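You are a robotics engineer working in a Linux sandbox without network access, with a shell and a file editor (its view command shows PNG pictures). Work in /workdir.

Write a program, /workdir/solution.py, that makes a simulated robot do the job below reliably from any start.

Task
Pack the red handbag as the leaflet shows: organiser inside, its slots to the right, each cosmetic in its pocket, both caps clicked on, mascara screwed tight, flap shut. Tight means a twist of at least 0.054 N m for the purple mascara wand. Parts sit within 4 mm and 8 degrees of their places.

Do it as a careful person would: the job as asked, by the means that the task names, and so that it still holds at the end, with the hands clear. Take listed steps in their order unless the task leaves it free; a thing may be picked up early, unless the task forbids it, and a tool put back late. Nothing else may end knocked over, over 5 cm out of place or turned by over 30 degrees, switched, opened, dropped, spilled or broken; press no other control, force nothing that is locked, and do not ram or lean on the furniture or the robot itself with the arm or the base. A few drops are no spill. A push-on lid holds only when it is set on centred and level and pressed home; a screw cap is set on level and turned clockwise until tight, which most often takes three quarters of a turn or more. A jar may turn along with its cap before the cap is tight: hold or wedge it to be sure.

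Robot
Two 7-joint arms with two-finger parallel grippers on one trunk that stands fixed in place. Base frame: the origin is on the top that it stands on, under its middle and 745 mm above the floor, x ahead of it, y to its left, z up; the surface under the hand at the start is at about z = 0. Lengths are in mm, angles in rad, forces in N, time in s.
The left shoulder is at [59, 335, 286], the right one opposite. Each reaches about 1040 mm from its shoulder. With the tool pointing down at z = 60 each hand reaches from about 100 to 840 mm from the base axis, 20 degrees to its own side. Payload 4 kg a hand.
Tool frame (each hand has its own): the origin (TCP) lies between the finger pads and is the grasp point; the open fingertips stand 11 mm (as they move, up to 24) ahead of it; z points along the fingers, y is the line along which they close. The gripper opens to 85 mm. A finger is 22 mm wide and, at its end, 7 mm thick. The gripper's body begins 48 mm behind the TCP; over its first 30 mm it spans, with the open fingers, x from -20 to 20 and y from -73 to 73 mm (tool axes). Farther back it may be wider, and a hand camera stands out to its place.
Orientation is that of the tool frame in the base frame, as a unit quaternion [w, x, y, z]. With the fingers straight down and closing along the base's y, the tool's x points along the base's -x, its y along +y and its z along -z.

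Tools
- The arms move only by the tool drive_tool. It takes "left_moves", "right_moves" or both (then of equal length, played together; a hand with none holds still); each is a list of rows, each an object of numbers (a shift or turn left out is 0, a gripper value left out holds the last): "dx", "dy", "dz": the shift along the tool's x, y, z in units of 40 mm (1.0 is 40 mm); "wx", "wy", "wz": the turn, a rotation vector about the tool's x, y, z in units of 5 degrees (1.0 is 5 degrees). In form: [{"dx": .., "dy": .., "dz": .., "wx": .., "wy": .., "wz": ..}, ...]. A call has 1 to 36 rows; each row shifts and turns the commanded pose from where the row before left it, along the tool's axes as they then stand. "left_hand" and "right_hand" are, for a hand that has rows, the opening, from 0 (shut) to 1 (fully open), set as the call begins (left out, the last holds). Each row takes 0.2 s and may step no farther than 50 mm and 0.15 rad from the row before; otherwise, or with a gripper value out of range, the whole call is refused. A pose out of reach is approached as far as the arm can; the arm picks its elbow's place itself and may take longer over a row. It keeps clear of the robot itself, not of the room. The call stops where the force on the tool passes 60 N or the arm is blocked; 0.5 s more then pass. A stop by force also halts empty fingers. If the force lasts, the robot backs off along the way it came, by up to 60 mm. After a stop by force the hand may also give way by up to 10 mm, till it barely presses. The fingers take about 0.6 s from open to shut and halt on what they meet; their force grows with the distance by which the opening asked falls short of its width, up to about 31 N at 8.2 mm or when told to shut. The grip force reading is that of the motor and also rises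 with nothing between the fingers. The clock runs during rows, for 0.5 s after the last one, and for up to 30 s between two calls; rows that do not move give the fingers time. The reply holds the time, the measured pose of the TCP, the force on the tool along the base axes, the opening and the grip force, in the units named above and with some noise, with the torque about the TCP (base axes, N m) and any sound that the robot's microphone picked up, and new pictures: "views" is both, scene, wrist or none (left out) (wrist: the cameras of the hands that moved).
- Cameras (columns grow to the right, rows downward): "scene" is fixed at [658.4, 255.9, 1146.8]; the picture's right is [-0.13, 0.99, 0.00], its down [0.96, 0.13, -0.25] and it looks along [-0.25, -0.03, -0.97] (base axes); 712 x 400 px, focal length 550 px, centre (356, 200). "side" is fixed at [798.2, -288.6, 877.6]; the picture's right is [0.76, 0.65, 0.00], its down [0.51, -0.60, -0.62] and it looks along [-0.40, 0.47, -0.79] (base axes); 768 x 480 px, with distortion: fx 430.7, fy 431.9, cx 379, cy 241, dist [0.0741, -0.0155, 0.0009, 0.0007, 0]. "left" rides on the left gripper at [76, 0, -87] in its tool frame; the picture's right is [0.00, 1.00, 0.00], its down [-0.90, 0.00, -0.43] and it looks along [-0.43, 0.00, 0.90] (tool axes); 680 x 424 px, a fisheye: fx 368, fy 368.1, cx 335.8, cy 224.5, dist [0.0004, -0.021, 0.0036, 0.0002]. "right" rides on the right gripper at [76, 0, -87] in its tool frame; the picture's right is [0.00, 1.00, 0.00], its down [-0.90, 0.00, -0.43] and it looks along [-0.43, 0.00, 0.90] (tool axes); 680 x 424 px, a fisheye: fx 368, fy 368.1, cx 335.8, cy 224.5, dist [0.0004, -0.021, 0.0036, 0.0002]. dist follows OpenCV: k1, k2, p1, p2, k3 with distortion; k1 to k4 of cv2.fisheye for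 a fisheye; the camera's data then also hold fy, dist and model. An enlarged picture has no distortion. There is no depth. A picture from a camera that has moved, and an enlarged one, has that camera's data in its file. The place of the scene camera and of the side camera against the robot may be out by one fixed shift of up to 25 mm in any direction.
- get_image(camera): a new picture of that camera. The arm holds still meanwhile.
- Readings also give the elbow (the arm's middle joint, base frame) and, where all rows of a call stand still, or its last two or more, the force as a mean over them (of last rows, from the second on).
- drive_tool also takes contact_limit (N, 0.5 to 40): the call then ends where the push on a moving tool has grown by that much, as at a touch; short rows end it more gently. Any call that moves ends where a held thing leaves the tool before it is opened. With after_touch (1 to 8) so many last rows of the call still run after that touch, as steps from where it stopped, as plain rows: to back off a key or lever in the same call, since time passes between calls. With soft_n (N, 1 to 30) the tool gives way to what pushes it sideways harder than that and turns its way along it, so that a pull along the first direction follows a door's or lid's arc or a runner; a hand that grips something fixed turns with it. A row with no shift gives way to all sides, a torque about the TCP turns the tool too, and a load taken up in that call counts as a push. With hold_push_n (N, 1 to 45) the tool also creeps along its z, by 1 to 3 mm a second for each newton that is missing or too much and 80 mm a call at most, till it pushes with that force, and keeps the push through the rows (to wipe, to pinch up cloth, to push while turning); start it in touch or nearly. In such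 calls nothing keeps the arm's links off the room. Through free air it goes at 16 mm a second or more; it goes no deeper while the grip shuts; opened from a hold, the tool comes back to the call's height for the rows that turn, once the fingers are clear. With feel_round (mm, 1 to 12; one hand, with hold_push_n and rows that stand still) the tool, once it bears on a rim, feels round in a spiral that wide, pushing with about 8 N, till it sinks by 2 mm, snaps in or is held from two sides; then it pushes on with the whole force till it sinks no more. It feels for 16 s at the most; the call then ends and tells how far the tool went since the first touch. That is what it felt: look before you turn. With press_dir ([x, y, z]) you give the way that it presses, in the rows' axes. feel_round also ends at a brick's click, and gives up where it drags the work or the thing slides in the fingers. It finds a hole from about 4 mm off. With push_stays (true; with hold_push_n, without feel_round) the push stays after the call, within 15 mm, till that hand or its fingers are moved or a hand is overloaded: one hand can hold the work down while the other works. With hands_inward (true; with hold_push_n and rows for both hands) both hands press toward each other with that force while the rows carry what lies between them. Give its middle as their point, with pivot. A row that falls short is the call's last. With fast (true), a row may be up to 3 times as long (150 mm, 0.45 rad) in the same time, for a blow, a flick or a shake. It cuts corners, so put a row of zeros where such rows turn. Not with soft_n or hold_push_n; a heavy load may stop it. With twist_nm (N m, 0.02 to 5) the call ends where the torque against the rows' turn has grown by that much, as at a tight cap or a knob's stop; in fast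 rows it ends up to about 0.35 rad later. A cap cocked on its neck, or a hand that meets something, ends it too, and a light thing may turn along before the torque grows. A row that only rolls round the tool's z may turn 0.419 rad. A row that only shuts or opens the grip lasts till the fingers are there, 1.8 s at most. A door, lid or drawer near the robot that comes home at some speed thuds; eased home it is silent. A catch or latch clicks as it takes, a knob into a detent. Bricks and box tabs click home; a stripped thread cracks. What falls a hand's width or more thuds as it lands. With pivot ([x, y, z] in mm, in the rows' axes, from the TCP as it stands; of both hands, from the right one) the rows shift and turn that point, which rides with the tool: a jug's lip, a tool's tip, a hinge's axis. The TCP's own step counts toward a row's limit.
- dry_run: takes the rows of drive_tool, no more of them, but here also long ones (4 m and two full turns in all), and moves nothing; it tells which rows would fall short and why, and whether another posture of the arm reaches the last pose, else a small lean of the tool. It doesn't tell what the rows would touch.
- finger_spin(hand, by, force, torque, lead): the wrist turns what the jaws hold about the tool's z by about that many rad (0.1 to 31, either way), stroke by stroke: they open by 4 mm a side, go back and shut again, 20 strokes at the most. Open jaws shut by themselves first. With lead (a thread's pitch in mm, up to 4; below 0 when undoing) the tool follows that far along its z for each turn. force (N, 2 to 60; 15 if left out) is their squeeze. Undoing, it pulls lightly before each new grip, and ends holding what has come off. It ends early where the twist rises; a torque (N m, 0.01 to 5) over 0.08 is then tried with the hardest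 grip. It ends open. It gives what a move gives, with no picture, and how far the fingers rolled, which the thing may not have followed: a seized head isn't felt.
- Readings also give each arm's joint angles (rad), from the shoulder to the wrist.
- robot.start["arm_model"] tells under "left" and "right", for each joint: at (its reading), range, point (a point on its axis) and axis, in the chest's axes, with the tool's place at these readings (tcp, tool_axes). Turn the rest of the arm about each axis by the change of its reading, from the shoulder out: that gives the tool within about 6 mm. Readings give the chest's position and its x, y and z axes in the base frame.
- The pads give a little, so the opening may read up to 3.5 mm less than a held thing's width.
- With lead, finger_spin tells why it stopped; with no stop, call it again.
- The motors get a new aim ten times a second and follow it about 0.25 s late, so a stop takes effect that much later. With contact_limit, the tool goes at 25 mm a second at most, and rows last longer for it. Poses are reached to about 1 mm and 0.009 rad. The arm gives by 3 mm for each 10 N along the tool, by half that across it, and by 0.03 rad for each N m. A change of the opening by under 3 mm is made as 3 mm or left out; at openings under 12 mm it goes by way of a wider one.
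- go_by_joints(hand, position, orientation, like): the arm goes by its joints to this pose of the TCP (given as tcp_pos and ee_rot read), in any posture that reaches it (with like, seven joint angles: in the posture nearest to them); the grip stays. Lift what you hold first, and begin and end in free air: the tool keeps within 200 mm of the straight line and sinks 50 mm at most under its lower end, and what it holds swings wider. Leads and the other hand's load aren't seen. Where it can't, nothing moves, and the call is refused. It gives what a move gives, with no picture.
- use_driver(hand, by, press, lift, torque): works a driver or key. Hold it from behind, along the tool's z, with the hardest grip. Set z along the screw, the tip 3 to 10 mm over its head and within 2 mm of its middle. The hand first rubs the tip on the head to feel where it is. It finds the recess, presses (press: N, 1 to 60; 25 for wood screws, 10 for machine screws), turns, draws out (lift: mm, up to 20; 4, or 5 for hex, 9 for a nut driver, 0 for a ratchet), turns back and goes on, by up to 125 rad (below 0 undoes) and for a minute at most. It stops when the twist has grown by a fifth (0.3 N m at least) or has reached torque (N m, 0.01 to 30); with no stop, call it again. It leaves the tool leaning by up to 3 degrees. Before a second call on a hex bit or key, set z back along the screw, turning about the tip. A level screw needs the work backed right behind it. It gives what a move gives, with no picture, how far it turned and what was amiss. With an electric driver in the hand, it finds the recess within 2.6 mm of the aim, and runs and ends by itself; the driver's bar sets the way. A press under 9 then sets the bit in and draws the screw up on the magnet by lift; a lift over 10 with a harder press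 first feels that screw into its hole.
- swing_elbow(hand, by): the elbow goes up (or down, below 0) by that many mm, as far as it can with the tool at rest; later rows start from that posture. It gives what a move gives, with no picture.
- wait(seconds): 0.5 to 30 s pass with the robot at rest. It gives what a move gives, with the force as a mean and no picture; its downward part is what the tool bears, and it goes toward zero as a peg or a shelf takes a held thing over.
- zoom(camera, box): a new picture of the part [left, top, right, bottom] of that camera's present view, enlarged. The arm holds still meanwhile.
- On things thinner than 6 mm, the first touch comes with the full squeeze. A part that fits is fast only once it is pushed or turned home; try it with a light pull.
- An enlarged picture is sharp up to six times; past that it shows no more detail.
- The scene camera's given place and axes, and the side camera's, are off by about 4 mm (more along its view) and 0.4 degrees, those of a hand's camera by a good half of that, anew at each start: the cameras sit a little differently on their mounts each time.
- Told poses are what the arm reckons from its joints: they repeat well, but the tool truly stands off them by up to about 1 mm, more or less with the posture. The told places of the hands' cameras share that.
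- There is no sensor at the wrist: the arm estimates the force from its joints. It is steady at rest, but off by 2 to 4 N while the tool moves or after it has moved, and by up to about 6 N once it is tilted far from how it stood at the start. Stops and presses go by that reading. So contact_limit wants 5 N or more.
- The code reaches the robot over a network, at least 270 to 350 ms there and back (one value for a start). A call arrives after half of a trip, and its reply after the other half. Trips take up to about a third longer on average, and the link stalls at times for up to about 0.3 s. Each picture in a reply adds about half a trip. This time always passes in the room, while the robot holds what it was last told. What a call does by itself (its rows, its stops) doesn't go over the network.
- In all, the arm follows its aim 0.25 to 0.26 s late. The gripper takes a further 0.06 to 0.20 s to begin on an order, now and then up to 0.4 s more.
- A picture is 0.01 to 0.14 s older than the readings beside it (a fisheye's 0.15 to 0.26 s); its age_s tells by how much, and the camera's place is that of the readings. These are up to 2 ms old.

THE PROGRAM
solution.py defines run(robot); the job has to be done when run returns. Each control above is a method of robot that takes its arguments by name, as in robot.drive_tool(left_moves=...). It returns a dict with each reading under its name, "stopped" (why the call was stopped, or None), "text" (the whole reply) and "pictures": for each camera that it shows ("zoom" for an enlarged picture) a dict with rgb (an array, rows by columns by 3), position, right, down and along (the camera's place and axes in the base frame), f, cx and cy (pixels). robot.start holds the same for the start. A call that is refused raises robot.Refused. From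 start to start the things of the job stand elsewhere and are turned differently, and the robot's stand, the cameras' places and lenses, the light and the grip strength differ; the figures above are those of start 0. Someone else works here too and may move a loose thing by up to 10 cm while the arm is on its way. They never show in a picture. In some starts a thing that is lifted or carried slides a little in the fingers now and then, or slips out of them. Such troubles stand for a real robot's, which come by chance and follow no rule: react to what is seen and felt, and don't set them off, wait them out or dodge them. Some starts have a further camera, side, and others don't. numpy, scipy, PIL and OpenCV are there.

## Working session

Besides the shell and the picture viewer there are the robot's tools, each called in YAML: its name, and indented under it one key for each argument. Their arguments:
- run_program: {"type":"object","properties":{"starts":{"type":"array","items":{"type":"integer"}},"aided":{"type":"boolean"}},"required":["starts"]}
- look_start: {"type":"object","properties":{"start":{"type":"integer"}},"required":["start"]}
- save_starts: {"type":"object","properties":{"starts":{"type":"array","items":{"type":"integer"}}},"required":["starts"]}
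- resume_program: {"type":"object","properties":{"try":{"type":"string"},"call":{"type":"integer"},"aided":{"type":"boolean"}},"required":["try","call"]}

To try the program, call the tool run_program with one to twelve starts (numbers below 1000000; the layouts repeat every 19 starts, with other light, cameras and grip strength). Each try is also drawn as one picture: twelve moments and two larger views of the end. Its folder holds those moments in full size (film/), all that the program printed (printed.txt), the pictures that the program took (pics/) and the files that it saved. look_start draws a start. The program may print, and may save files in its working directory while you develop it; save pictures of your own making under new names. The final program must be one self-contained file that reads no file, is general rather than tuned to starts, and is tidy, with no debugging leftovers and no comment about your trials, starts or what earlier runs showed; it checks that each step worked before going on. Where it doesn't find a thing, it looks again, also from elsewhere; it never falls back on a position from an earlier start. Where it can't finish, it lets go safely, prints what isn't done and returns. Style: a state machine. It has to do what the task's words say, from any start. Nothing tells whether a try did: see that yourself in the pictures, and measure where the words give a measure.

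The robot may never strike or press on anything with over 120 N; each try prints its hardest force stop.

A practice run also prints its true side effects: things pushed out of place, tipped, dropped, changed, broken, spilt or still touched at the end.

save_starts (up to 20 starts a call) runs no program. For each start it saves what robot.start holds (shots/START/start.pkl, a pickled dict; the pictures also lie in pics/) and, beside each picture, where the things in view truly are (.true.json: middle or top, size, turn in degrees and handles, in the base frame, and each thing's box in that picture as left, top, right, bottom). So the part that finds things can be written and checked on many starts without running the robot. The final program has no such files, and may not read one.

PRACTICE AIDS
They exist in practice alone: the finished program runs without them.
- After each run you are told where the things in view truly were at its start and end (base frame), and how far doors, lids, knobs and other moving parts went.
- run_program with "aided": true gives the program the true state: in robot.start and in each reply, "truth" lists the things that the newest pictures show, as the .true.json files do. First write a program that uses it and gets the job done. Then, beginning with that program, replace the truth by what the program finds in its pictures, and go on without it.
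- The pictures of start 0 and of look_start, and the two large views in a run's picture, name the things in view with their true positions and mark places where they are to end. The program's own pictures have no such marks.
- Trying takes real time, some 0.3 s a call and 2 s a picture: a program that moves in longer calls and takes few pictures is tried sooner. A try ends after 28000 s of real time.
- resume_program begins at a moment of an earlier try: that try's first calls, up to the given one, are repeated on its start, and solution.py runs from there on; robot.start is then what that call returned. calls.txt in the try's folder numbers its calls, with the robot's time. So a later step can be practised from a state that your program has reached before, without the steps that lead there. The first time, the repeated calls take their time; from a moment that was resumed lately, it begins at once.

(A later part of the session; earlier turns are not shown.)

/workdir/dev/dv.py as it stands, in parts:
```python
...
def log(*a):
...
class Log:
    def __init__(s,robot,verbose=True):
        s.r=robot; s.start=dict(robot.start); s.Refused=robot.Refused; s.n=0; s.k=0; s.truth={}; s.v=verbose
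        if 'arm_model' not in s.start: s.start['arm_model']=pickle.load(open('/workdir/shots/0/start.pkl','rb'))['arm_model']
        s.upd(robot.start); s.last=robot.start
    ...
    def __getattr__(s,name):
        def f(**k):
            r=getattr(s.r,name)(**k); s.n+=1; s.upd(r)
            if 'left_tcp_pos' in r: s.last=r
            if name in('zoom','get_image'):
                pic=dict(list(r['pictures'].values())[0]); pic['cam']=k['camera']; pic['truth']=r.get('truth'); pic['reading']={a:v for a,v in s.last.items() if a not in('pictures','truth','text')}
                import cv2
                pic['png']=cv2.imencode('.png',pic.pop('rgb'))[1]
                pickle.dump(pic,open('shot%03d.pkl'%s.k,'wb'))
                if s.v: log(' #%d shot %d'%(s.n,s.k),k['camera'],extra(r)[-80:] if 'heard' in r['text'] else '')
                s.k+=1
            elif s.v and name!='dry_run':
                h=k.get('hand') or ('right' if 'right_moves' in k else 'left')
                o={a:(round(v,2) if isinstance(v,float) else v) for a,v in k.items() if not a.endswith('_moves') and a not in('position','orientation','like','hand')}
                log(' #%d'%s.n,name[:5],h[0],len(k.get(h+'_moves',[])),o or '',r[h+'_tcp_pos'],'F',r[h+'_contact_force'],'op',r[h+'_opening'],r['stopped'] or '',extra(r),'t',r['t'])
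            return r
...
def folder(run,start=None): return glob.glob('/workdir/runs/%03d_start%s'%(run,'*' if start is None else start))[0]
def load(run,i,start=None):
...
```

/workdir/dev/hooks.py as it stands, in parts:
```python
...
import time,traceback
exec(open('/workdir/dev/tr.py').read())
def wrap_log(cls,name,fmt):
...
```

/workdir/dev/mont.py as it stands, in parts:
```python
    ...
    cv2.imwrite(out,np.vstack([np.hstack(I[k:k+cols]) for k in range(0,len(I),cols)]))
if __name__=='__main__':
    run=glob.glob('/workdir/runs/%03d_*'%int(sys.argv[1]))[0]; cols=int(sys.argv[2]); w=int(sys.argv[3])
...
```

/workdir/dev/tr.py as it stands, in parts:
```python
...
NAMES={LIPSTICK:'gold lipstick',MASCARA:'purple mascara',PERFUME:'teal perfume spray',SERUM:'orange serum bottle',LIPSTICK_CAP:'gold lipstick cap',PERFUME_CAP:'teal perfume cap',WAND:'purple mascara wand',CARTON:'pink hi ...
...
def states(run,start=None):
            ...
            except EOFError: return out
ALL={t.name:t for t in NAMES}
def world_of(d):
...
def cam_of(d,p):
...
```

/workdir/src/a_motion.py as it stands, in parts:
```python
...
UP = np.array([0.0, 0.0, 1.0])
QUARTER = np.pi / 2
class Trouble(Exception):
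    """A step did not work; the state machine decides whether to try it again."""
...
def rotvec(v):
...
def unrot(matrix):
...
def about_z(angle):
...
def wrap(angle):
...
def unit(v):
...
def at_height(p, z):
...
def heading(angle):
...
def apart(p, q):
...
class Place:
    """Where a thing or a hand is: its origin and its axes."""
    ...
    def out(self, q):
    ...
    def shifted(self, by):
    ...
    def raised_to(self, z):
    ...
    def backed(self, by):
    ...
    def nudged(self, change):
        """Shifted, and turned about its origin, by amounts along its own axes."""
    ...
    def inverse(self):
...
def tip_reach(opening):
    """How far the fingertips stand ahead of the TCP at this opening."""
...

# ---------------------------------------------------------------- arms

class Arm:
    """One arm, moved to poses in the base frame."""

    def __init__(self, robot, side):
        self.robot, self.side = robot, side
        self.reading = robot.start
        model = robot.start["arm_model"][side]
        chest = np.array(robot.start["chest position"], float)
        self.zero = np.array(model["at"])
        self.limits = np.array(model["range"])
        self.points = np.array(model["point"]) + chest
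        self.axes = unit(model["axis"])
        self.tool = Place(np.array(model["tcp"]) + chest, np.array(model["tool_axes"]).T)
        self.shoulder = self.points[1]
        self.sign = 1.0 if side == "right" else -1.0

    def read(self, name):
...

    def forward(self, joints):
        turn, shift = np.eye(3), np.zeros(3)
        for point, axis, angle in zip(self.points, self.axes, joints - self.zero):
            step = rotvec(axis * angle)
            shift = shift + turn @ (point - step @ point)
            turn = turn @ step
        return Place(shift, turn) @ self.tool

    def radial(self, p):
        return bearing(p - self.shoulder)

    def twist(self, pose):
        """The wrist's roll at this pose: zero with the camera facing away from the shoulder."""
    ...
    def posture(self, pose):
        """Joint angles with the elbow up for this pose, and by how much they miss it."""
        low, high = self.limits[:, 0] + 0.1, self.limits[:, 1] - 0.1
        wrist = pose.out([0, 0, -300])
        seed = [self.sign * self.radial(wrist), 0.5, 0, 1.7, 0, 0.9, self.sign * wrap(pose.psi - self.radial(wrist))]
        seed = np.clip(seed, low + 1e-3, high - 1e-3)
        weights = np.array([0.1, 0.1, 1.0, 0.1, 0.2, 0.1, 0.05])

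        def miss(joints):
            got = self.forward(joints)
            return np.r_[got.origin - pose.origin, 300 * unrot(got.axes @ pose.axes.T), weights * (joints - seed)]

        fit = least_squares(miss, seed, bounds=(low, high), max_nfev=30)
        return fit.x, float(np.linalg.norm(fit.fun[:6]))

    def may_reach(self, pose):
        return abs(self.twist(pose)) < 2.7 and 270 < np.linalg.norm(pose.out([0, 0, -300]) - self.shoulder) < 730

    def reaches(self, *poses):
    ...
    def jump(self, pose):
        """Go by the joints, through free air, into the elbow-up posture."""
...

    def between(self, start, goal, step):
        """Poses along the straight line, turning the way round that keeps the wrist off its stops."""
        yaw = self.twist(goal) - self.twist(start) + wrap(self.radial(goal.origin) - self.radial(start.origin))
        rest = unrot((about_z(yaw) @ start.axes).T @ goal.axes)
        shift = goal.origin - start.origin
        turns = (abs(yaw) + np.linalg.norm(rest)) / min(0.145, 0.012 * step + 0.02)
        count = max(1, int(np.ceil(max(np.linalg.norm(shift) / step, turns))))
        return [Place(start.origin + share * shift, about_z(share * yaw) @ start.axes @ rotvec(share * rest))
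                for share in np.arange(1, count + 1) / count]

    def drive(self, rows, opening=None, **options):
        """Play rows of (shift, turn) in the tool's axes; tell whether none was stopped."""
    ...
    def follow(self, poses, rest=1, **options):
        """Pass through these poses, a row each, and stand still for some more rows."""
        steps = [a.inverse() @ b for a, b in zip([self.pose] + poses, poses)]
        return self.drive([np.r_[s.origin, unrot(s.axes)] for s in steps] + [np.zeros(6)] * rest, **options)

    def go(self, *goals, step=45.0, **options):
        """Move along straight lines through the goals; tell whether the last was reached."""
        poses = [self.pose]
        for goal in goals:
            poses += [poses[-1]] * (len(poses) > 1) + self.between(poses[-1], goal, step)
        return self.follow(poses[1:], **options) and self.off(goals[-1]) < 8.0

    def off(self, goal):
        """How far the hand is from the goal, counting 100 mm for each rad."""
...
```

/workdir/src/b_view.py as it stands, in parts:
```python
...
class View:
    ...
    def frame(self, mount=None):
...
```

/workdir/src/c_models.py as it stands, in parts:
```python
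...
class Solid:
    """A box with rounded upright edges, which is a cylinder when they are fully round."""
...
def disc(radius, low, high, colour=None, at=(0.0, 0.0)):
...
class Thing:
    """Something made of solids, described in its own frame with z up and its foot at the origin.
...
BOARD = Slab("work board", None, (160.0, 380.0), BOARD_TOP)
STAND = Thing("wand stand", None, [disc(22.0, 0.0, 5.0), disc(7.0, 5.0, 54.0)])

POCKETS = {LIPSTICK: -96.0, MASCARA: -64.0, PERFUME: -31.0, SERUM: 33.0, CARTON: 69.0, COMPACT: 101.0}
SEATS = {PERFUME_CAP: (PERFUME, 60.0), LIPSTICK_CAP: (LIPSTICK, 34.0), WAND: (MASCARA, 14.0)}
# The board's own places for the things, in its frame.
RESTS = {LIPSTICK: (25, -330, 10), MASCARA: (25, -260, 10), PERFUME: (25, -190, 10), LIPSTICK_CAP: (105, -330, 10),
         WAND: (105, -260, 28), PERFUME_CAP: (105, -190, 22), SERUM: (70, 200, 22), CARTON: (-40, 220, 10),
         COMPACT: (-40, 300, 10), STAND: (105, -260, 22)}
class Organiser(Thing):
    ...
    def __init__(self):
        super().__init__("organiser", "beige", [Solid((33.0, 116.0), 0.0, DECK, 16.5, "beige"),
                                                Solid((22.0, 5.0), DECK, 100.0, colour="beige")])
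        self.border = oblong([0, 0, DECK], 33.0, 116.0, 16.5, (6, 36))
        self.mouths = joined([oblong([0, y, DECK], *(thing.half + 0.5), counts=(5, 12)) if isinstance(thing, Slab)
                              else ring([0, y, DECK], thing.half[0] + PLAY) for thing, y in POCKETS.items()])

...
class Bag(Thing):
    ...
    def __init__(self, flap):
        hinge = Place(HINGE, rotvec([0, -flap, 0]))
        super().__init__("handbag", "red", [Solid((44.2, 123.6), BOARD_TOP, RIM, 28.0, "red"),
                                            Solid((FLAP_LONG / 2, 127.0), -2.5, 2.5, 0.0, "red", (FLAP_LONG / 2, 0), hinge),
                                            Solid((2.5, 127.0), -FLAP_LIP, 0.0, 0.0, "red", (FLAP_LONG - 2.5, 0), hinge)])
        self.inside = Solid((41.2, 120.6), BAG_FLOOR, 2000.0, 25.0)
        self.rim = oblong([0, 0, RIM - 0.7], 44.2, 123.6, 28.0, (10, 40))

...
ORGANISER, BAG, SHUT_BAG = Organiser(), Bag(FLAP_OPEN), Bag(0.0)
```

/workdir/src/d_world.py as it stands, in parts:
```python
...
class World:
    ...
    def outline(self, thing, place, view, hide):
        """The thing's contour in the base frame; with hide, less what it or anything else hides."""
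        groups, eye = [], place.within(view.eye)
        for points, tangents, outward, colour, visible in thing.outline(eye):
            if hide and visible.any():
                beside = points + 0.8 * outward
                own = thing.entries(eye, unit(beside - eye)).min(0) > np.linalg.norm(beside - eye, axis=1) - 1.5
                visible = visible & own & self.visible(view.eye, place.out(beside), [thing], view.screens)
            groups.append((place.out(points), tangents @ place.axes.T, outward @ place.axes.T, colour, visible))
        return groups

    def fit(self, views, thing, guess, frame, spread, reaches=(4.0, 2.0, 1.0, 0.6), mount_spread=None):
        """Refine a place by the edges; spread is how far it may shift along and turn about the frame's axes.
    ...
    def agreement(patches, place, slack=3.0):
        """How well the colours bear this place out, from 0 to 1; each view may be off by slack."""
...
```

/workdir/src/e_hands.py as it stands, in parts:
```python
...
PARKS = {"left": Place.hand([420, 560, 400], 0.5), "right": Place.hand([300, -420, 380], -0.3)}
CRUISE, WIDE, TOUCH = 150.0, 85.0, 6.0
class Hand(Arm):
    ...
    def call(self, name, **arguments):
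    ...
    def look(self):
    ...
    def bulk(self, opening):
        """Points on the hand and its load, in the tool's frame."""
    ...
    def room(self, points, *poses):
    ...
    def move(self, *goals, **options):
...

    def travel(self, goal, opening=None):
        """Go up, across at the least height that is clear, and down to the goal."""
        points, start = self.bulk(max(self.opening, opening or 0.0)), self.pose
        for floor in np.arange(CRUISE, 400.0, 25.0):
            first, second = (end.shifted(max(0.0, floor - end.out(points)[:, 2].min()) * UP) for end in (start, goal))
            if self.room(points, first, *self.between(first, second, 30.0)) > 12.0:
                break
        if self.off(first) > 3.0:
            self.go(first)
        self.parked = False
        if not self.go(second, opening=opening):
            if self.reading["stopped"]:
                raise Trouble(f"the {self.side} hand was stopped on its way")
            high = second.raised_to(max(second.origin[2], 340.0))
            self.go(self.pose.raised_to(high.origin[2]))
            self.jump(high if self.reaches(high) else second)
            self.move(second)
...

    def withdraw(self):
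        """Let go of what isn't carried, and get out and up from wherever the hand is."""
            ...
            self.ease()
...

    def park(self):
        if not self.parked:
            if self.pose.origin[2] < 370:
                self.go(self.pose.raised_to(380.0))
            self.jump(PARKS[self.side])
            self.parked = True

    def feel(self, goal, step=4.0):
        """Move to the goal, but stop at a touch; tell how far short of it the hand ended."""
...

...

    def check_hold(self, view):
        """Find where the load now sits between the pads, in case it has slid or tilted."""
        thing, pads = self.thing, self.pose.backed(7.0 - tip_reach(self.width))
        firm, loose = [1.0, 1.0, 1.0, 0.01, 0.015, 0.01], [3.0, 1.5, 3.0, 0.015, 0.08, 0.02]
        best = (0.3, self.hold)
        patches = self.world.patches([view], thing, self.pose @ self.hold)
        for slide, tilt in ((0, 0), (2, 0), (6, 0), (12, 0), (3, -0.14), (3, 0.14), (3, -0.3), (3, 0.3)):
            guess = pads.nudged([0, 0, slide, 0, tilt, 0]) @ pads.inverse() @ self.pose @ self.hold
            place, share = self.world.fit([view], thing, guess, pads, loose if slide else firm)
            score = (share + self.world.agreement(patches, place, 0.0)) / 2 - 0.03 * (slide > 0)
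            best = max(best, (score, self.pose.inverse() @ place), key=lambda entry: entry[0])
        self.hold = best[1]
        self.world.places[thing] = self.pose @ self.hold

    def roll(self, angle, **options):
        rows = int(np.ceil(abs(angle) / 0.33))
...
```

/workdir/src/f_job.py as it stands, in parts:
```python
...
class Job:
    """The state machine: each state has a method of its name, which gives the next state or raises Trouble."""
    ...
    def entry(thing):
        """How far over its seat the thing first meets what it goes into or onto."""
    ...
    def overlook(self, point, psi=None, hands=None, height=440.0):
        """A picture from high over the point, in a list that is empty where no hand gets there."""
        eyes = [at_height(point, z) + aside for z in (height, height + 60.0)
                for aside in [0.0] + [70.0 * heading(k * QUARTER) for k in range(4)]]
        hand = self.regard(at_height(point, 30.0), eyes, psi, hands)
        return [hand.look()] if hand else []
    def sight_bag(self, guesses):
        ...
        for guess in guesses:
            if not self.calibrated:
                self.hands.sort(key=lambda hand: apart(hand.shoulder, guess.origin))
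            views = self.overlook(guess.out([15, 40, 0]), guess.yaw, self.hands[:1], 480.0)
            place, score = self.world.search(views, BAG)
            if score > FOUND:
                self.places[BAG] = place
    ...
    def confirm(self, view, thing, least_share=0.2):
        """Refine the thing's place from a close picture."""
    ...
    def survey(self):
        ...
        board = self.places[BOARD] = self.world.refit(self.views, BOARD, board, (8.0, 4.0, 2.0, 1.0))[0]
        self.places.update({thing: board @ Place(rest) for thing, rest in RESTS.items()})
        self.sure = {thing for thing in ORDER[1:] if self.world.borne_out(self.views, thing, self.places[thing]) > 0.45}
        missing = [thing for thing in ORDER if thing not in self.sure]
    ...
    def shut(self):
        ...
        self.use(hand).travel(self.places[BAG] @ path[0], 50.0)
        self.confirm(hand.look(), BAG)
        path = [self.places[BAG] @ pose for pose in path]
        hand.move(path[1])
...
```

View /workdir/my/a.png

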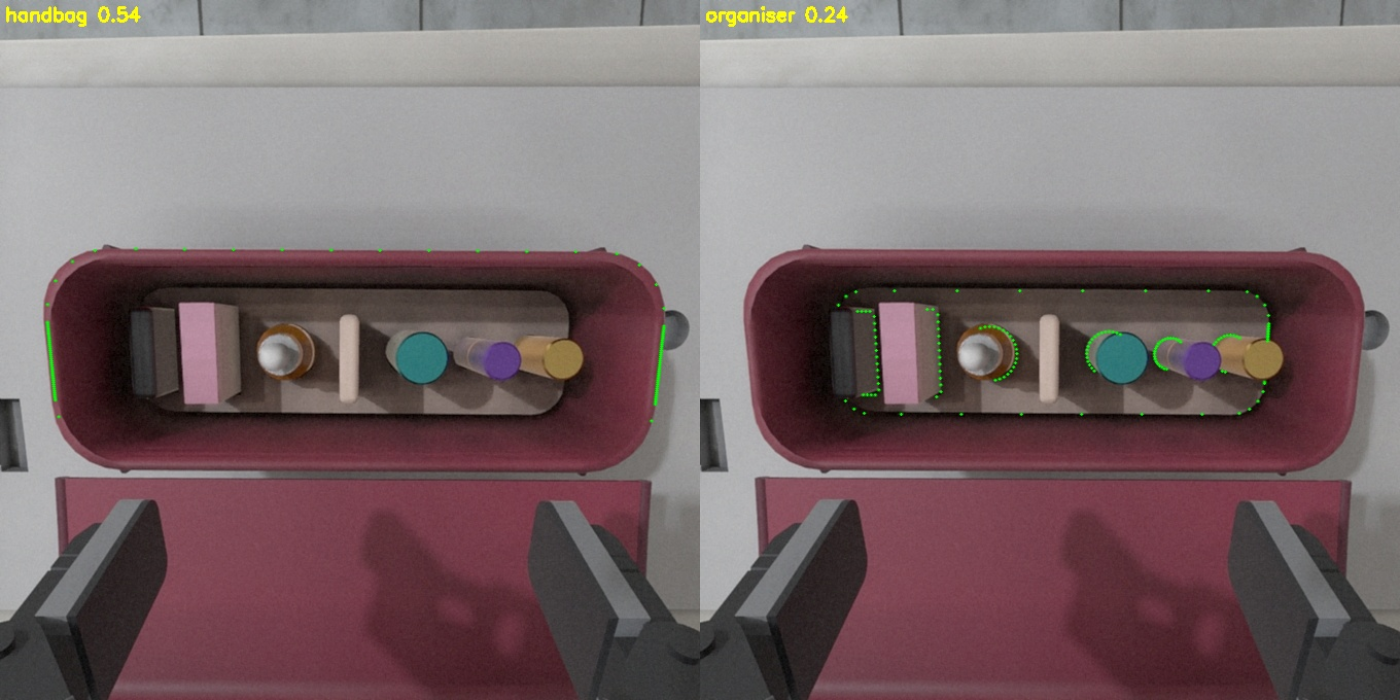

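```bash
cd /workdir && python3 - <<'EOF'
import re
def sub(f,a,b,n=1):
    s=open(f).read(); assert s.count(a)>=1,(f,a); assert n==0 or s.count(a)==n,(f,a,s.count(a)); open(f,'w').write(s.replace(a,b))
A='src/a_motion.py'
sub(A,'''# ---------------------------------------------------------------- arms
''','''# ---------------------------------------------------------------- arms

# The room behind the robot is not seen. A joint may rest so far behind its shoulder, and may pass so far behind it.
LEEWAY, LEEWAY_PASSING = 110.0, 140.0

''')
sub(A,'''        self.shoulder = self.points[1]
''','''        self.shoulder, self.front = self.points[1], heading(0.0)
        self.upper, self.fore, self.palm = np.linalg.norm(np.diff([*self.points[1::2], self.tool.origin], axis=0), axis=1)
''')
sub(A,'''    def forward(self, joints):
        turn, shift = np.eye(3), np.zeros(3)
        for point, axis, angle in zip(self.points, self.axes, joints - self.zero):
            step = rotvec(axis * angle)
            shift = shift + turn @ (point - step @ point)
            turn = turn @ step
        return Place(shift, turn) @ self.tool
''','''    def forward(self, joints):
        """The tool's place, and the joints' points and axes, at these joint angles."""
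        turn, shift, points, axes = np.eye(3), np.zeros(3), [], []
        for point, axis, angle in zip(self.points, self.axes, joints - self.zero):
            points.append(turn @ point + shift)
            axes.append(turn @ axis)
            turn = turn @ rotvec(axis * angle)
            shift = points[-1] - turn @ point
        return Place(shift, turn) @ self.tool, np.array(points), np.array(axes)
''')
sub(A,'''        wrist = pose.out([0, 0, -300])
''','''        wrist = pose.backed(self.palm).origin
''')
sub(A,"got = self.forward(joints)\n","got = self.forward(joints)[0]\n")
sub(A,'''    def may_reach(self, pose):
        return abs(self.twist(pose)) < 2.7 and 270 < np.linalg.norm(pose.out([0, 0, -300]) - self.shoulder) < 730
''','''    def raised_elbow(self, pose):
        """Where the elbow is when it is as high as this pose lets it be."""
        line = pose.backed(self.palm).origin - self.shoulder
        span, way = np.linalg.norm(line), unit(line)
        along = min(self.upper, (span**2 + self.upper**2 - self.fore**2) / (2 * span))
        return self.shoulder + along * way + np.sqrt(self.upper**2 - along**2) * unit(UP - way[2] * way)

    def behind(self, *points):
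        return float(((self.shoulder - np.array(points)) @ self.front).max())

    def may_reach(self, pose):
        wrist = pose.backed(self.palm).origin
        return (abs(self.twist(pose)) < 2.7 and 275 < np.linalg.norm(wrist - self.shoulder) < self.upper + self.fore - 4
                and self.behind(self.raised_elbow(pose), wrist, pose.origin) < LEEWAY)
''')
sub(A,'''    def between(self, start, goal, step):
        """Poses along the straight line, turning the way round that keeps the wrist off its stops."""
        yaw = self.twist(goal) - self.twist(start) + wrap(self.radial(goal.origin) - self.radial(start.origin))
        rest = unrot((about_z(yaw) @ start.axes).T @ goal.axes)
        shift = goal.origin - start.origin
        turns = (abs(yaw) + np.linalg.norm(rest)) / min(0.145, 0.012 * step + 0.02)
        count = max(1, int(np.ceil(max(np.linalg.norm(shift) / step, turns))))
        return [Place(start.origin + share * shift, about_z(share * yaw) @ start.axes @ rotvec(share * rest))
                for share in np.arange(1, count + 1) / count]
''','''    def strays(self, poses):
        """Whether the elbow would swing far back or sink low as the tool passes through the poses."""
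        joints, elbow = np.array(self.read("joint angles")), np.array(self.read("elbow"))
        farthest, lowest = max(LEEWAY_PASSING, self.behind(elbow) + 5.0), min(self.shoulder[2] + 60.0, elbow[2] - 5.0)
        for pose in poses:
            for _ in range(3):
                tool, points, axes = self.forward(joints)
                slopes = np.r_[np.cross(axes, tool.origin - points).T / 1000, axes.T]
                miss = np.r_[(pose.origin - tool.origin) / 1000, unrot(pose.axes @ tool.axes.T)]
                joints = joints + slopes.T @ np.linalg.solve(slopes @ slopes.T + 1e-4 * np.eye(6), miss)
            if self.behind(points[3]) > farthest or points[3, 2] < lowest:
                return True
        return False

    def raise_elbow(self):
        if self.raised_elbow(self.pose)[2] - self.read("elbow")[2] > 8.0:
            self.call("swing_elbow", hand=self.side, by=300.0)

    def between(self, start, goal, step, arc=False):
        """Poses along a line or an arc round the shoulder, turning the way round that keeps the wrist off its stops."""
        swing = wrap(self.radial(goal.origin) - self.radial(start.origin))
        yaw = self.twist(goal) - self.twist(start) + swing
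        rest = unrot((about_z(yaw) @ start.axes).T @ goal.axes)
        first, last = start.origin - self.shoulder, about_z(-swing * arc) @ (goal.origin - self.shoulder)
        length = np.hypot(np.linalg.norm(last - first), swing * arc * max(np.hypot(*first[:2]), np.hypot(*last[:2])))
        turns = (abs(yaw) + np.linalg.norm(rest)) / min(0.145, 0.012 * step + 0.02)
        count = max(1, int(np.ceil(max(length / step, turns))))
        return [Place(self.shoulder + about_z(share * swing * arc) @ (first + share * (last - first)),
                      about_z(share * yaw) @ start.axes @ rotvec(share * rest)) for share in np.arange(1, count + 1) / count]
''')
sub(A,'''        """Pass through these poses, a row each, and stand still for some more rows."""
        steps = [a.inverse() @ b for a, b in zip([self.pose] + poses, poses)]
        return self.drive([np.r_[s.origin, unrot(s.axes)] for s in steps] + [np.zeros(6)] * rest, **options)
''','''        """Pass through these poses, a row each, and stand still for some more rows; tell whether the last was reached."""
        if self.strays(poses):
            self.raise_elbow()
            if self.strays(poses):
                raise Trouble(f"the {self.side} elbow has no room")
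        steps = [a.inverse() @ b for a, b in zip([self.pose] + poses, poses)]
        rows = [np.r_[step.origin, unrot(step.axes)] for step in steps] + [np.zeros(6)] * rest
        return self.drive(rows, **options) and self.off(poses[-1]) < 8.0
''')
sub(A,'''        """Move along straight lines through the goals; tell whether the last was reached."""''','''        """The same along straight lines through the goals."""''')
sub(A,"return self.follow(poses[1:], **options) and self.off(goals[-1]) < 8.0","return self.follow(poses[1:], **options)")
E='src/e_hands.py'
s=open(E).read()
a=s.index('    def travel(self, goal'); b=s.index('    def withdraw(self)')
s=s[:a]+'''    def aloft(self, pose):
        """The pose, raised as far into the free air as the arm may take it."""
        higher = [pose.raised_to(z) for z in (360.0, 330.0, 300.0, 270.0) if z > pose.origin[2]]
        return next(filter(self.reaches, higher), pose)

    def travel(self, goal, opening=None):
        """Go up, across at the least height that is clear, and down to the goal."""
        points, start = self.bulk(max(self.opening, opening or 0.0)), self.pose
        for floor in np.arange(CRUISE, 400.0, 25.0):
            first, second = (end.shifted(max(0.0, floor - end.out(points)[:, 2].min()) * UP) for end in (start, goal))
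            if self.room(points, first, *self.between(first, second, 30.0, arc=True)) > 12.0:
                break
        if self.off(first) > 3.0:
            self.move(first)
        self.parked, way = False, self.between(self.pose, second, 45.0, arc=True)
        if self.strays(way):
            self.raise_elbow()
        blocked = self.strays(way)
        if blocked or not self.follow(way, opening=opening):
            if not blocked and self.reading["stopped"]:
                raise Trouble(f"the {self.side} hand was stopped on its way")
            self.move(self.aloft(self.pose))
            self.jump(self.aloft(second))
            self.move(second, opening=opening)
        if np.linalg.norm(self.raised_elbow(second) - self.read("elbow")) > 150.0:
            self.raise_elbow()
        if self.off(goal) > 3.0:
            self.move(goal)

'''+s[b:]
a=s.index('    def park(self)'); b=s.index('    def feel(self')
s=s[:a]+'''    def park(self):
        if not self.parked:
            self.travel(PARKS[self.side])
            self.parked = True

'''+s[b:]
open(E,'w').write(s)
C='src/c_models.py'
sub(C,"33.0, 116.0, 16.5, (6, 36))","33.0, 116.0, 16.5, (30, 12))")
sub(C,"44.2, 123.6, 28.0, (10, 40))","44.2, 123.6, 28.0, (36, 16))")
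sub(C,'''STAND = Thing("wand stand", None, [disc(22.0, 0.0, 5.0), disc(7.0, 5.0, 54.0)])
''','''STAND = Thing("wand stand", None, [disc(22.0, 0.0, 5.0), disc(7.0, 5.0, 54.0)])
# The room that is left to the leaflet, which leans on its stand behind the board; in the board's frame.
LEAFLET = Thing("leaflet", None, [Solid((25.0, 250.0), 0.0, 67.0 * k, at=(-165.0 - 50.0 * k, 350.0)) for k in (1, 2, 3, 4)])
''')
D='src/d_world.py'
sub(D,'''                visible = visible & own & self.visible(view.eye, place.out(beside), [thing], view.screens)
''','''                both_sides = place.out(np.concatenate([beside, points - 2.0 * outward]))
                visible = visible & own & self.visible(view.eye, both_sides, [thing], view.screens).reshape(2, -1).all(0)
''')
F='src/f_job.py'
sub(F,'''            if not self.calibrated:
                self.hands.sort(key=lambda hand: apart(hand.shoulder, guess.origin))
''','''            if not self.calibrated:
                self.hands.sort(key=lambda hand: apart(hand.shoulder, guess.origin))
                for hand in self.hands:
                    hand.front = heading(guess.yaw)
''')
sub(F,'''        eyes = [at_height(point, z) + aside for z in (height, height + 60.0)
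                for aside in [0.0] + [70.0 * heading(k * QUARTER) for k in range(4)]]
''','''        asides = [0.0] + [length * heading(k * QUARTER) for length in (70.0, 150.0) for k in range(4)]
        eyes = [at_height(point, z) + aside for aside in asides for z in (height, height + 60.0)]
''')
sub(F,'''        self.places.update({thing: board @ Place(rest) for thing, rest in RESTS.items()})
''','''        self.places.update({thing: board @ Place(rest) for thing, rest in RESTS.items()} | {LEAFLET: board})
''')
sub(F,'''        self.confirm(hand.look(), BAG)
        path = [self''','''        path = [self''')
EOF
sed -i "s/r\[h+'_opening'\],r\['stopped'\] or ''/r[h+'_opening'],'E',[round(v) for v in r[h+'_elbow']],r['stopped'] or ''/" dev/dv.py
sed -i "s/^ALL={t.name:t for t in NAMES}/ALL={t.name:t for t in [*NAMES,LEAFLET]}/" dev/tr.py
cat > /tmp/h1.py <<'EOF'
# collect check_hold cases of a run from its logs
exec(open('/workdir/dev/tr.py').read())
import re
def cases(run,start):
    S=states(run,start); L=open(folder(run,start)+'/log.txt').read().split('\n'); out=[]; shot=None
    for l in L:
        m=re.match(r' #(\d+) shot (\d+)',l)
        if m: call,shot=map(int,m.groups())
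        if l.startswith('    hold '):
            d=[x for x in S if x['call']<call][-1]
            if d['hold']: out.append((d,shot,l))
    return out
class R:
    class Refused(Exception): pass
def setup(run,start,d,shot):
    r=R(); r.start=pickle.load(open(folder(run,start)+'/start.pkl','rb')); J=Job(r); p=load(run,shot,start)
    for n,(o,a) in d['places'].items():
        if n in ALL: J.places[ALL[n]]=Place(o,a)
    h={x.side:x for x in J.hands}[p['cam']]; h.camera=cam_of(d,p); h.reading=p['reading']
    h.thing=ALL[d['thing']]; h.hold=Place(*d['hold'][:2]); h.width=d['hold'][2]; J.places[h.thing]=h.pose@h.hold
    return J,h,h.view(p),p
if __name__=='__main__':
  for start in (0,4,9,13):
    for d,shot,l in cases(30,start):
        J,h,view,p=setup(30,start,d,shot); th=h.thing; pads=h.pose.backed(7.0-tip_reach(h.width)); W=J.world
        patches=W.patches([view],th,h.pose@h.hold)
        pl,sh=W.fit([view],th,h.pose@h.hold,pads,[1.2,1.2,0.3,0.01,0.015,0.01],(3.,1.5,1.,.6))
        t={x['name']:x for x in p['truth']}.get(NAMES[th])
        print(start,shot,th.name,'firm sh %.2f ag %.2f'%(sh,W.agreement(patches,pl,0.)),((h.pose.inverse()@pl).origin-h.hold.origin).round(1),'| was',l[l.index('shift'):l.index('agree')+10],'| true',t and (np.array(t['centre'])-pl.out(th.middle)).round(0),t and t['tilt'])
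EOF
python3 /tmp/h1.py | cut -c1-200
```

```text
0 8 organiser firm sh 0.95 ag 0.89 [-0.4 -0.3 -0.1] | was shift [-0.4 -0.3 -0.1] turn [ 0.4 -0.4 -0. ] share 0.93 agree 0.88 | true [1. 1. 0.] 0
0 13 perfume firm sh 0.60 ag 0.64 [0.4 0.6 0.1] | was shift [0.1 0.5 0.4] turn [ 0.2 -0.3  0. ] share 0.61 agree 0.66 | true [ 2. -0.  0.] 1
0 14 perfume firm sh 0.56 ag 0.67 [-0.1  0.2 -0. ] | was shift [-0.4  0.  -0.2] turn [ 0.2 -0.1  0. ] share 0.70 agree 0.71 | true [ 0. -0.  1.] 0
0 17 mascara firm sh 1.00 ag 0.90 [-0.1 -0.2 -0. ] | was shift [-0.  -0.2 -0.2] turn [ 0.3  0.  -0. ] share 1.00 agree 0.90 | true [-0.  1.  0.] 0
0 18 mascara firm sh 0.66 ag 0.82 [ 0.6 -0.   0. ] | was shift [0.6 0.1 0.2] turn [0.1 0.2 0. ] share 0.64 agree 0.84 | true [-0.  1. -0.] 1
0 21 lipstick firm sh 0.65 ag 0.33 [-0.1 -0.4 -0. ] | was shift [-0.1 -0.4 -0.1] turn [ 0.4  0.  -0. ] share 0.65 agree 0.33 | true [-0.  1. -0.] 0
0 22 lipstick firm sh 0.85 ag 0.40 [ 0.4 -0.5  0. ] | was shift [ 0.5 -0.1  0.2] turn [ 0.1  0.3 -0. ] share 0.85 agree 0.40 | true [-0.  1.  0.] 0
0 25 perfume cap firm sh 0.42 ag 0.74 [ 0.   0.6 -0. ] | was shift [0.9 0.6 1.1] turn [-0.   8.2 -0. ] share 0.58 agree 0.73 | true [-0.  0. -0.] 1
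0 26 perfume cap firm sh 0.61 ag 0.62 [-0.   0.5 -0. ] | was shift [ 0.2 -0.1  0.8] turn [-0.   7.1  0. ] share 0.69 agree 0.61 | true [-1. -0. -0.] 8
0 31 lipstick cap firm sh 0.91 ag 0.82 [1.4 0.4 0. ] | was shift [0.8 0.4 0.4] turn [-0.  -1.7 -0.1] share 0.87 agree 0.83 | true [-1. -0.  1.] 0
0 33 lipstick cap firm sh 0.64 ag 0.42 [-0.7  0.2 -0. ] | was shift [-1.   0.1  0.6] turn [ 0.2  0.6 -0. ] share 0.69 agree 0.42 | true [-1.  1.  0.] 1
0 34 lipstick cap firm sh 0.72 ag 0.39 [ 0.3  0.  -0. ] | was shift [ 0.8 -0.1  0.3] turn [0.1 0.3 0. ] share 0.74 agree 0.41 | true [ 0.  0. -0.] 1
0 37 mascara wand firm sh 0.80 ag 0.71 [0.1 0.4 0. ] | was shift [0.1 0.4 0.1] turn [-0.2 -0.2 -0. ] share 0.79 agree 0.74 | true [ 0. -1.  0.] 1
0 38 mascara wand firm sh 0.74 ag 0.66 [-0.2  0.6 -0. ] | was shift [-0.2  0.2 -0.3] turn [ 0.1 -0.   0. ] share 0.75 agree 0.66 | true [ 1. -0.  1.] 0
0 43 blusher compact firm sh 0.93 ag 0.18 [-0.5  0.7 -0. ] | was shift [-0.5  0.7 -0.1] turn [ 0.1  0.  -0.2] share 0.93 agree 0.16 | true [ 2. -1. -0.] 0
0 44 blusher compact firm sh 0.98 ag 0.10 [-0.5  0.2 -0. ] | was shift [ 0.  -0.5 -0.1] turn [ 0.3  0.1 -0.1] share 0.98 agree 0.07 | true [ 0. -1.  0.] 0
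0 47 highlighter carton firm sh 0.79 ag 0.81 [-0.6  0.2  0. ] | was shift [0.1 0.2 0.4] turn [0.2 0.3 0. ] share 0.86 agree 0.80 | true [2. 1. 0.] 0
0 48 highlighter carton firm sh 0.91 ag 0.87 [-0.5 -0.2  0. ] | was shift [-0.5 -0.4 -0.2] turn [ 0.2 -0.1 -0. ] share 0.88 agree 0.89 | true [ 1.  1. -0.] 0
0 51 serum firm sh 0.56 ag 0.88 [-0.2  0.2 -0. ] | was shift [-0.7  0.3  1.1] turn [-0.1 -1.5 -0. ] share 0.62 agree 0.91 | true [-1.  0. -0.] 1
0 52 serum firm sh 0.69 ag 0.84 [ 0.1 -0.1 -0. ] | was shift [ 0.2 -0.3 -0.4] turn [-0.1  0.2 -0. ] share 0.72 agree 0.90 | true [-1.  0.  1.] 2
4 8 organiser firm sh 0.97 ag 0.92 [-0.5  0.5 -0.1] | was shift [-0.4  0.5 -0.2] turn [ 0.1 -0.4  0.2] share 0.97 agree 0.92 | true [-1. -0.  0.] 0
4 11 perfume firm sh 0.36 ag 0.65 [-0.5 -0.3 -0. ] | was shift [-1.  -1.3  0.9] turn [-0.1  0.1  0. ] share 0.49 agree 0.67 | true [-0. -0.  1.] 1
4 12 perfume firm sh 0.51 ag 0.72 [-0.4 -0.3 -0. ] | was shift [-0.2  0.9  1.2] turn [-0.7  0.7  0. ] share 0.66 agree 0.77 | true [-0. -0.  1.] 1
4 15 mascara firm sh 0.84 ag 0.90 [-0.2  0.5 -0. ] | was shift [-0.2  0.5 -0.1] turn [ 0. -0.  0.] share 0.84 agree 0.94 | true [-1.  0. -0.] 0
4 16 mascara firm sh 0.66 ag 0.83 [0.1 0.2 0. ] | was shift [ 0.3 -0.2  0.2] turn [ 0.1  0.1 -0. ] share 0.63 agree 0.83 | true [-1. -0.  0.] 0
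4 21 lipstick firm sh 0.73 ag 0.74 [0.3 0.7 0.1] | was shift [-1.2  0.7  1.7] turn [ 0.  -1.3  0.2] share 0.81 agree 0.75 | true [-2.  0. -2.] 0
4 23 lipstick firm sh 0.63 ag 0.39 [-0.4 -0.2 -0. ] | was shift [-2.7 -0.5  5.2] turn [ 0.2 -1.3  0. ] share 0.71 agree 0.36 | true [-1. -1. -0.] 1
4 24 lipstick firm sh 0.89 ag 0.41 [-0.4  0.3 -0. ] | was shift [ 0.   0.5 -0.2] turn [-0.1  0.2 -0. ] share 0.77 agree 0.38 | true [-0.  0.  0.] 1
4 31 perfume cap firm sh 0.58 ag 0.76 [ 0.2 -0.4  0. ] | was shift [ 0.1 -0.5  0.2] turn [ 0. -0.  0.] share 0.59 agree 0.77 | true [-0.  0. -0.] 0
4 32 perfume cap firm sh 0.58 ag 0.66 [ 0.  -0.5  0. ] | was shift [-0.1 -0.2 -0. ] turn [ 0.  -0.1  0. ] share 0.59 agree 0.71 | true [-1. -0.  1.] 0
4 37 lipstick cap firm sh 0.77 ag 0.60 [-1.1 -1.1 -0. ] | was shift [-1.1 -1.1 -0. ] turn [ 0.2 -0.1 -0.2] share 0.81 agree 0.65 | true [-1. -1.  1.] 1
4 39 lipstick cap firm sh 0.72 ag 0.44 [-0.6  0.1 -0. ] | was shift [-0.5  0.1 -0.2] turn [ 0.1 -0.1  0. ] share 0.72 agree 0.42 | true [-1. -0.  0.] 1
4 40 lipstick cap firm sh 0.85 ag 0.42 [-0.3 -0.  -0. ] | was shift [ 0.3 -0.1  0. ] turn [0.1 0.1 0. ] share 0.81 agree 0.41 | true [-0. -1.  0.] 1
4 43 mascara wand firm sh 0.58 ag 0.70 [ 1.1 -1.1  0. ] | was shift [ 0.9 -1.1  0.6] turn [-0.  -0.3 -0. ] share 0.78 agree 0.75 | true [-0. -0. -0.] 0
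4 44 mascara wand firm sh 0.52 ag 0.65 [ 0.8 -1.1  0. ] | was shift [-0.1 -0.1 -0.3] turn [-0. -0. -0.] share 0.79 agree 0.68 | true [-0. -1.  0.] 0
4 49 blusher compact firm sh 0.74 ag 0.15 [-0.7 -0.  -0. ] | was shift [-1.4 -0.4  1.5] turn [-0.2  0.2  0.3] share 0.95 agree 0.15 | true [-0.  0.  0.] 0
4 50 blusher compact firm sh 0.78 ag 0.13 [0.5 0.6 0. ] | was shift [1.  0.7 0.6] turn [-0.1  0.3 -0.1] share 1.00 agree 0.09 | true [0. 1. 0.] 1
4 53 highlighter carton firm sh 0.86 ag 0.79 [-0.8  0.5  0. ] | was shift [-1.1  0.3  4.5] turn [ 0.1 -0.2  0.3] share 0.94 agree 0.77 | true [ 0.  0. -0.] 0
4 54 highlighter carton firm sh 0.87 ag 0.87 [0.1 0.5 0. ] | was shift [ 0.7  0.  -0.3] turn [0.1 0.  0. ] share 0.94 agree 0.85 | true [1. 0. 0.] 0
4 57 serum firm sh 0.52 ag 0.86 [ 0.1  0.6 -0. ] | was shift [ 0.1  0.6 -0.1] turn [-0.2 -0.  -0. ] share 0.54 agree 0.87 | true [-0.  0. -0.] 0
4 58 serum firm sh 0.72 ag 0.83 [-0.3  0.6 -0. ] | was shift [-1.1 -0.2  1.5] turn [ 0.5 -1.8  0. ] share 0.69 agree 0.82 | true [ 0. -0.  0.] 0
9 8 organiser firm sh 0.97 ag 0.93 [-0.5 -1.  -0. ] | was shift [-0.5 -0.9  0. ] turn [ 0.2 -0.5  0.3] share 0.97 agree 0.92 | true [-0. -1.  0.] 0
9 14 perfume firm sh 0.54 ag 0.69 [-0.4 -0.1  0. ] | was shift [-0.4 -0.1  0.2] turn [-0.  -0.5  0. ] share 0.54 agree 0.70 | true [-0. -1.  0.] 0
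9 15 perfume firm sh 0.59 ag 0.74 [-0.1  0.1  0.1] | was shift [-0.5  0.5  1.5] turn [-0.2  0.6  0. ] share 0.70 agree 0.76 | true [ 0. -1.  1.] 1
9 18 mascara firm sh 0.83 ag 0.92 [-0.3 -0.1 -0. ] | was shift [-0.3 -0.1 -0.1] turn [-0.2 -0.1 -0. ] share 0.83 agree 0.92 | true [-0. -1.  0.] 1
9 19 mascara firm sh 0.42 ag 0.78 [ 0.  -0.5 -0. ] | was shift [-0.2 -0.7  1.3] turn [-0.2  0.7 -0. ] share 0.72 agree 0.82 | true [ 0. -1. -0.] 1
9 22 lipstick firm sh 0.58 ag 0.42 [ 0.2 -0.5  0. ] | was shift [-0.6 -0.1  1.6] turn [-0.4  0.4 -0. ] share 0.68 agree 0.44 | true [ 0. -1. -1.] 1
9 23 lipstick firm sh 0.85 ag 0.52 [0.4 0.3 0. ] | was shift [ 0.5  0.5 -0.2] turn [-0.1  0.4 -0. ] share 0.93 agree 0.50 | true [ 0. -0.  0.] 0
9 26 perfume cap firm sh 0.70 ag 0.81 [-0.3  0.6 -0. ] | was shift [-0.2  0.6 -0.1] turn [-0. -0. -0.] share 0.69 agree 0.81 | true [-0. -1.  0.] 0
9 27 perfume cap firm sh 0.66 ag 0.84 [0.1 0.4 0. ] | was shift [0.1 0.1 0.4] turn [ 0.  -0.1 -0. ] share 0.61 agree 0.85 | true [-1. -1.  1.] 1
9 32 lipstick cap firm sh 1.00 ag 0.84 [ 0.1 -0.3  0. ] | was shift [-0.9 -0.   1.6] turn [  0.  -17.3  -0.3] share 0.71 agree 0.91 | true [1. 0. 1.] 90
9 34 lipstick cap firm sh 0.75 ag 0.66 [-1.1 -0.2 -0. ] | was shift [-0.8 -0.1 -0.7] turn [ 0.  -0.2  0. ] share 0.93 agree 0.69 | true [ 0. -1.  1.] 1
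9 36 lipstick cap firm sh 0.71 ag 0.46 [-0.6 -0.9 -0. ] | was shift [-1.1 -1.   1.1] turn [-0.   0.2 -0. ] share 0.73 agree 0.48 | true [-0. -1.  1.] 1
9 37 lipstick cap firm sh 0.83 ag 0.44 [-0.1 -0.6 -0. ] | was shift [0.5 0.3 0. ] turn [-0.2  0.3  0. ] share 0.91 agree 0.48 | true [ 0. -1.  0.] 1
9 40 mascara wand firm sh 0.55 ag 0.79 [ 1.3 -0.1  0. ] | was shift [ 1.2 -0.2  0.4] turn [ 0.2 -0.3 -0. ] share 0.78 agree 0.78 | true [-1. -1.  0.] 0
9 41 mascara wand firm sh 0.49 ag 0.73 [0.8 0.4 0. ] | was shift [-0.3  0.4 -0.3] turn [-0.  -0.1  0. ] share 0.74 agree 0.73 | true [ 0. -1. -0.] 0
9 46 blusher compact firm sh 0.96 ag 0.46 [-0.9  1.  -0. ] | was shift [-0.8  0.9 -0.2] turn [-0.2 -0.3 -0. ] share 0.94 agree 0.50 | true [-0. -2.  0.] 0
9 47 blusher compact firm sh 0.96 ag 0.09 [-0.3  0.6  0. ] | was shift [ 0.4 -0.3  0.4] turn [0.1 0.1 0. ] share 0.96 agree 0.08 | true [-0. -1. -0.] 0
9 50 highlighter carton firm sh 0.73 ag 0.89 [0.2 0.1 0. ] | was shift [-0.5  0.3  2. ] turn [-1.   0.2  0.1] share 0.90 agree 0.90 | true [ 0. -1.  0.] 1
9 51 highlighter carton firm sh 0.92 ag 0.95 [-0.3 -0.3 -0. ] | was shift [-0.  -0.4 -0.1] turn [ 0. -0.  0.] share 0.85 agree 0.90 | true [ 1. -1.  0.] 0
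9 54 serum firm sh 0.51 ag 0.89 [ 0.1 -0.4 -0. ] | was shift [-0.4 -0.4  1.3] turn [ 0.1 -1.5  0. ] share 0.59 agree 0.92 | true [ 0. -2. -1.] 0
9 55 serum firm sh 0.72 ag 0.81 [ 0.  0. -0.] | was shift [-0.2  0.2 -0.1] turn [-0.2 -0.  -0. ] share 0.68 agree 0.82 | true [ 1. -1.  0.] 1
13 12 organiser firm sh 0.97 ag 0.93 [-0.6 -0.2  0.2] | was shift [-0.6 -0.2  0.3] turn [ 0.3 -0.3 -0.2] share 0.97 agree 0.93 | true [-1. -0.  1.] 0
13 18 perfume firm sh 0.54 ag 0.66 [-0.1  0.4  0.1] | was shift [-0.6  0.7  1.4] turn [-0.3 -0.  -0. ] share 0.67 agree 0.66 | true [-0.  1. -0.] 0
13 19 perfume firm sh 0.60 ag 0.69 [-0.8  0.5  0. ] | was shift [-3.  -0.2  5.4] turn [ 0.2 -0.7  0. ] share 0.78 agree 0.64 | true [-0.  1. -0.] 0
```

```bash
cd /workdir && python3 - <<'EOF'
E='src/e_hands.py'
s=open(E).read()
a=s.index('    def check_hold(self'); b=s.index('    def roll(self')
s=s[:a]+'''    def check_hold(self, view):
        """Find where the load now sits between the pads; a slide or a tilt has to fit clearly better than none."""
        thing, pads, held = self.thing, self.pose.backed(7.0 - tip_reach(self.width)), self.pose @ self.hold
        patches, best = self.world.patches([view], thing, held), (0.3, held)
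        for slide, tilt in ((0, 0), (4, 0), (9, 0), (15, 0), (0, -0.1), (0, 0.1), (0, -0.28), (0, 0.28)):
            guess = pads.nudged([0, 0, slide, 0, tilt, 0]) @ pads.inverse() @ held
            spread = [0.5 if slide else 1.2, 1.2, 3.0 if slide else 0.4, 0.01, 0.08 if tilt else 0.012, 0.01]
            place, share = self.world.fit([view], thing, guess, pads, spread, (3.0, 1.5, 1.0, 0.6))
            score = (share + self.world.agreement(patches, place, 0.0)) / 2 - 0.08 * bool(slide) - 0.14 * bool(tilt)
            best = max(best, (score, place), key=lambda entry: entry[0])
        self.hold, self.world.places[thing] = self.pose.inverse() @ best[1], best[1]

'''+s[b:]
open(E,'w').write(s)
EOF
cat > /tmp/h2.py <<'EOF'
__name__='x'
exec(open('/tmp/h1.py').read())
import collections
res=collections.defaultdict(list)
P=[(0,0),(3,0),(6,0),(10,0),(0,.07),(0,-.07),(0,.15),(0,-.15)]
for start in (0,4,9,13):
    for d,shot,l in cases(30,start):
        row=[]
        for sl,ti in P:
            J,h,view,p=setup(30,start,d,shot); th=h.thing; pads=h.pose.backed(7.0-tip_reach(h.width)); true=h.pose@h.hold
            h.hold=h.pose.inverse()@pads.nudged([0,0,-sl,0,ti,0])@pads.inverse()@true
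            h.check_hold(view); e=h.hold.origin-(h.pose.inverse()@true).origin
            row.append((e[0],e[2]))
        res[th.name].append(row)
print(P)
for n,r in res.items():
    r=np.abs(np.array(r)); print('%-18s'%n,len(r),' '.join('%.1f/%.1f(%d)'%(r[:,k,0].max(),r[:,k,1].max(),((r[:,k,0]>1.6)|(r[:,k,1]>2.5)).sum()) for k in range(len(P))))
EOF
time python3 /tmp/h2.py
```

```text
[(0, 0), (3, 0), (6, 0), (10, 0), (0, 0.07), (0, -0.07), (0, 0.15), (0, -0.15)]
organiser          4 0.6/0.2(0) 0.7/0.3(0) 0.6/0.2(0) 0.6/0.2(0) 0.7/0.2(0) 2.2/0.2(1) 0.6/0.2(0) 0.7/0.2(0)
perfume            8 0.8/0.2(0) 0.6/3.0(4) 0.4/6.0(2) 0.4/10.0(2) 3.8/0.2(3) 4.4/0.2(8) 7.0/0.6(4) 7.7/0.7(8)
mascara            6 0.6/0.1(0) 6.5/3.4(1) 0.4/0.8(0) 0.4/0.7(0) 9.7/0.9(1) 4.0/0.1(3) 7.9/0.6(2) 8.2/0.6(3)
lipstick           7 0.4/0.1(0) 13.8/4.8(1) 12.3/7.7(1) 12.4/11.9(1) 4.4/0.1(1) 4.3/2.3(2) 4.2/0.2(1) 11.0/1.1(3)
perfume cap        6 0.3/0.0(0) 0.1/0.4(0) 0.2/1.7(0) 0.1/0.4(0) 1.1/0.1(0) 1.4/0.1(0) 2.2/0.2(5) 2.8/0.3(5)
lipstick cap       10 1.4/0.1(0) 0.7/3.0(3) 0.2/2.5(1) 0.2/2.5(0) 1.4/0.9(0) 2.7/3.3(4) 1.3/2.0(0) 5.5/1.6(3)
mascara wand       6 0.8/2.3(0) 0.5/2.1(0) 0.4/2.2(0) 0.5/2.0(0) 5.4/0.2(4) 5.5/0.2(4) 1.3/0.1(0) 11.6/0.9(3)
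blusher compact    6 0.9/0.1(0) 0.6/1.2(0) 0.5/1.2(0) 0.6/1.1(0) 3.8/0.3(1) 4.1/6.4(3) 8.2/0.2(1) 0.9/0.1(0)
highlighter carton 6 0.8/0.0(0) 0.4/2.1(0) 0.6/5.9(2) 0.8/3.5(1) 4.3/0.1(3) 4.2/0.2(5) 1.0/0.0(0) 9.1/0.7(2)
serum              6 0.2/0.1(0) 1.2/3.0(6) 1.4/6.0(3) 0.2/10.0(1) 4.2/0.1(3) 4.6/0.2(5) 1.0/0.1(0) 4.2/0.1(1)
real	1m53.391s
user	1m53.138s
sys	0m0.461s
```

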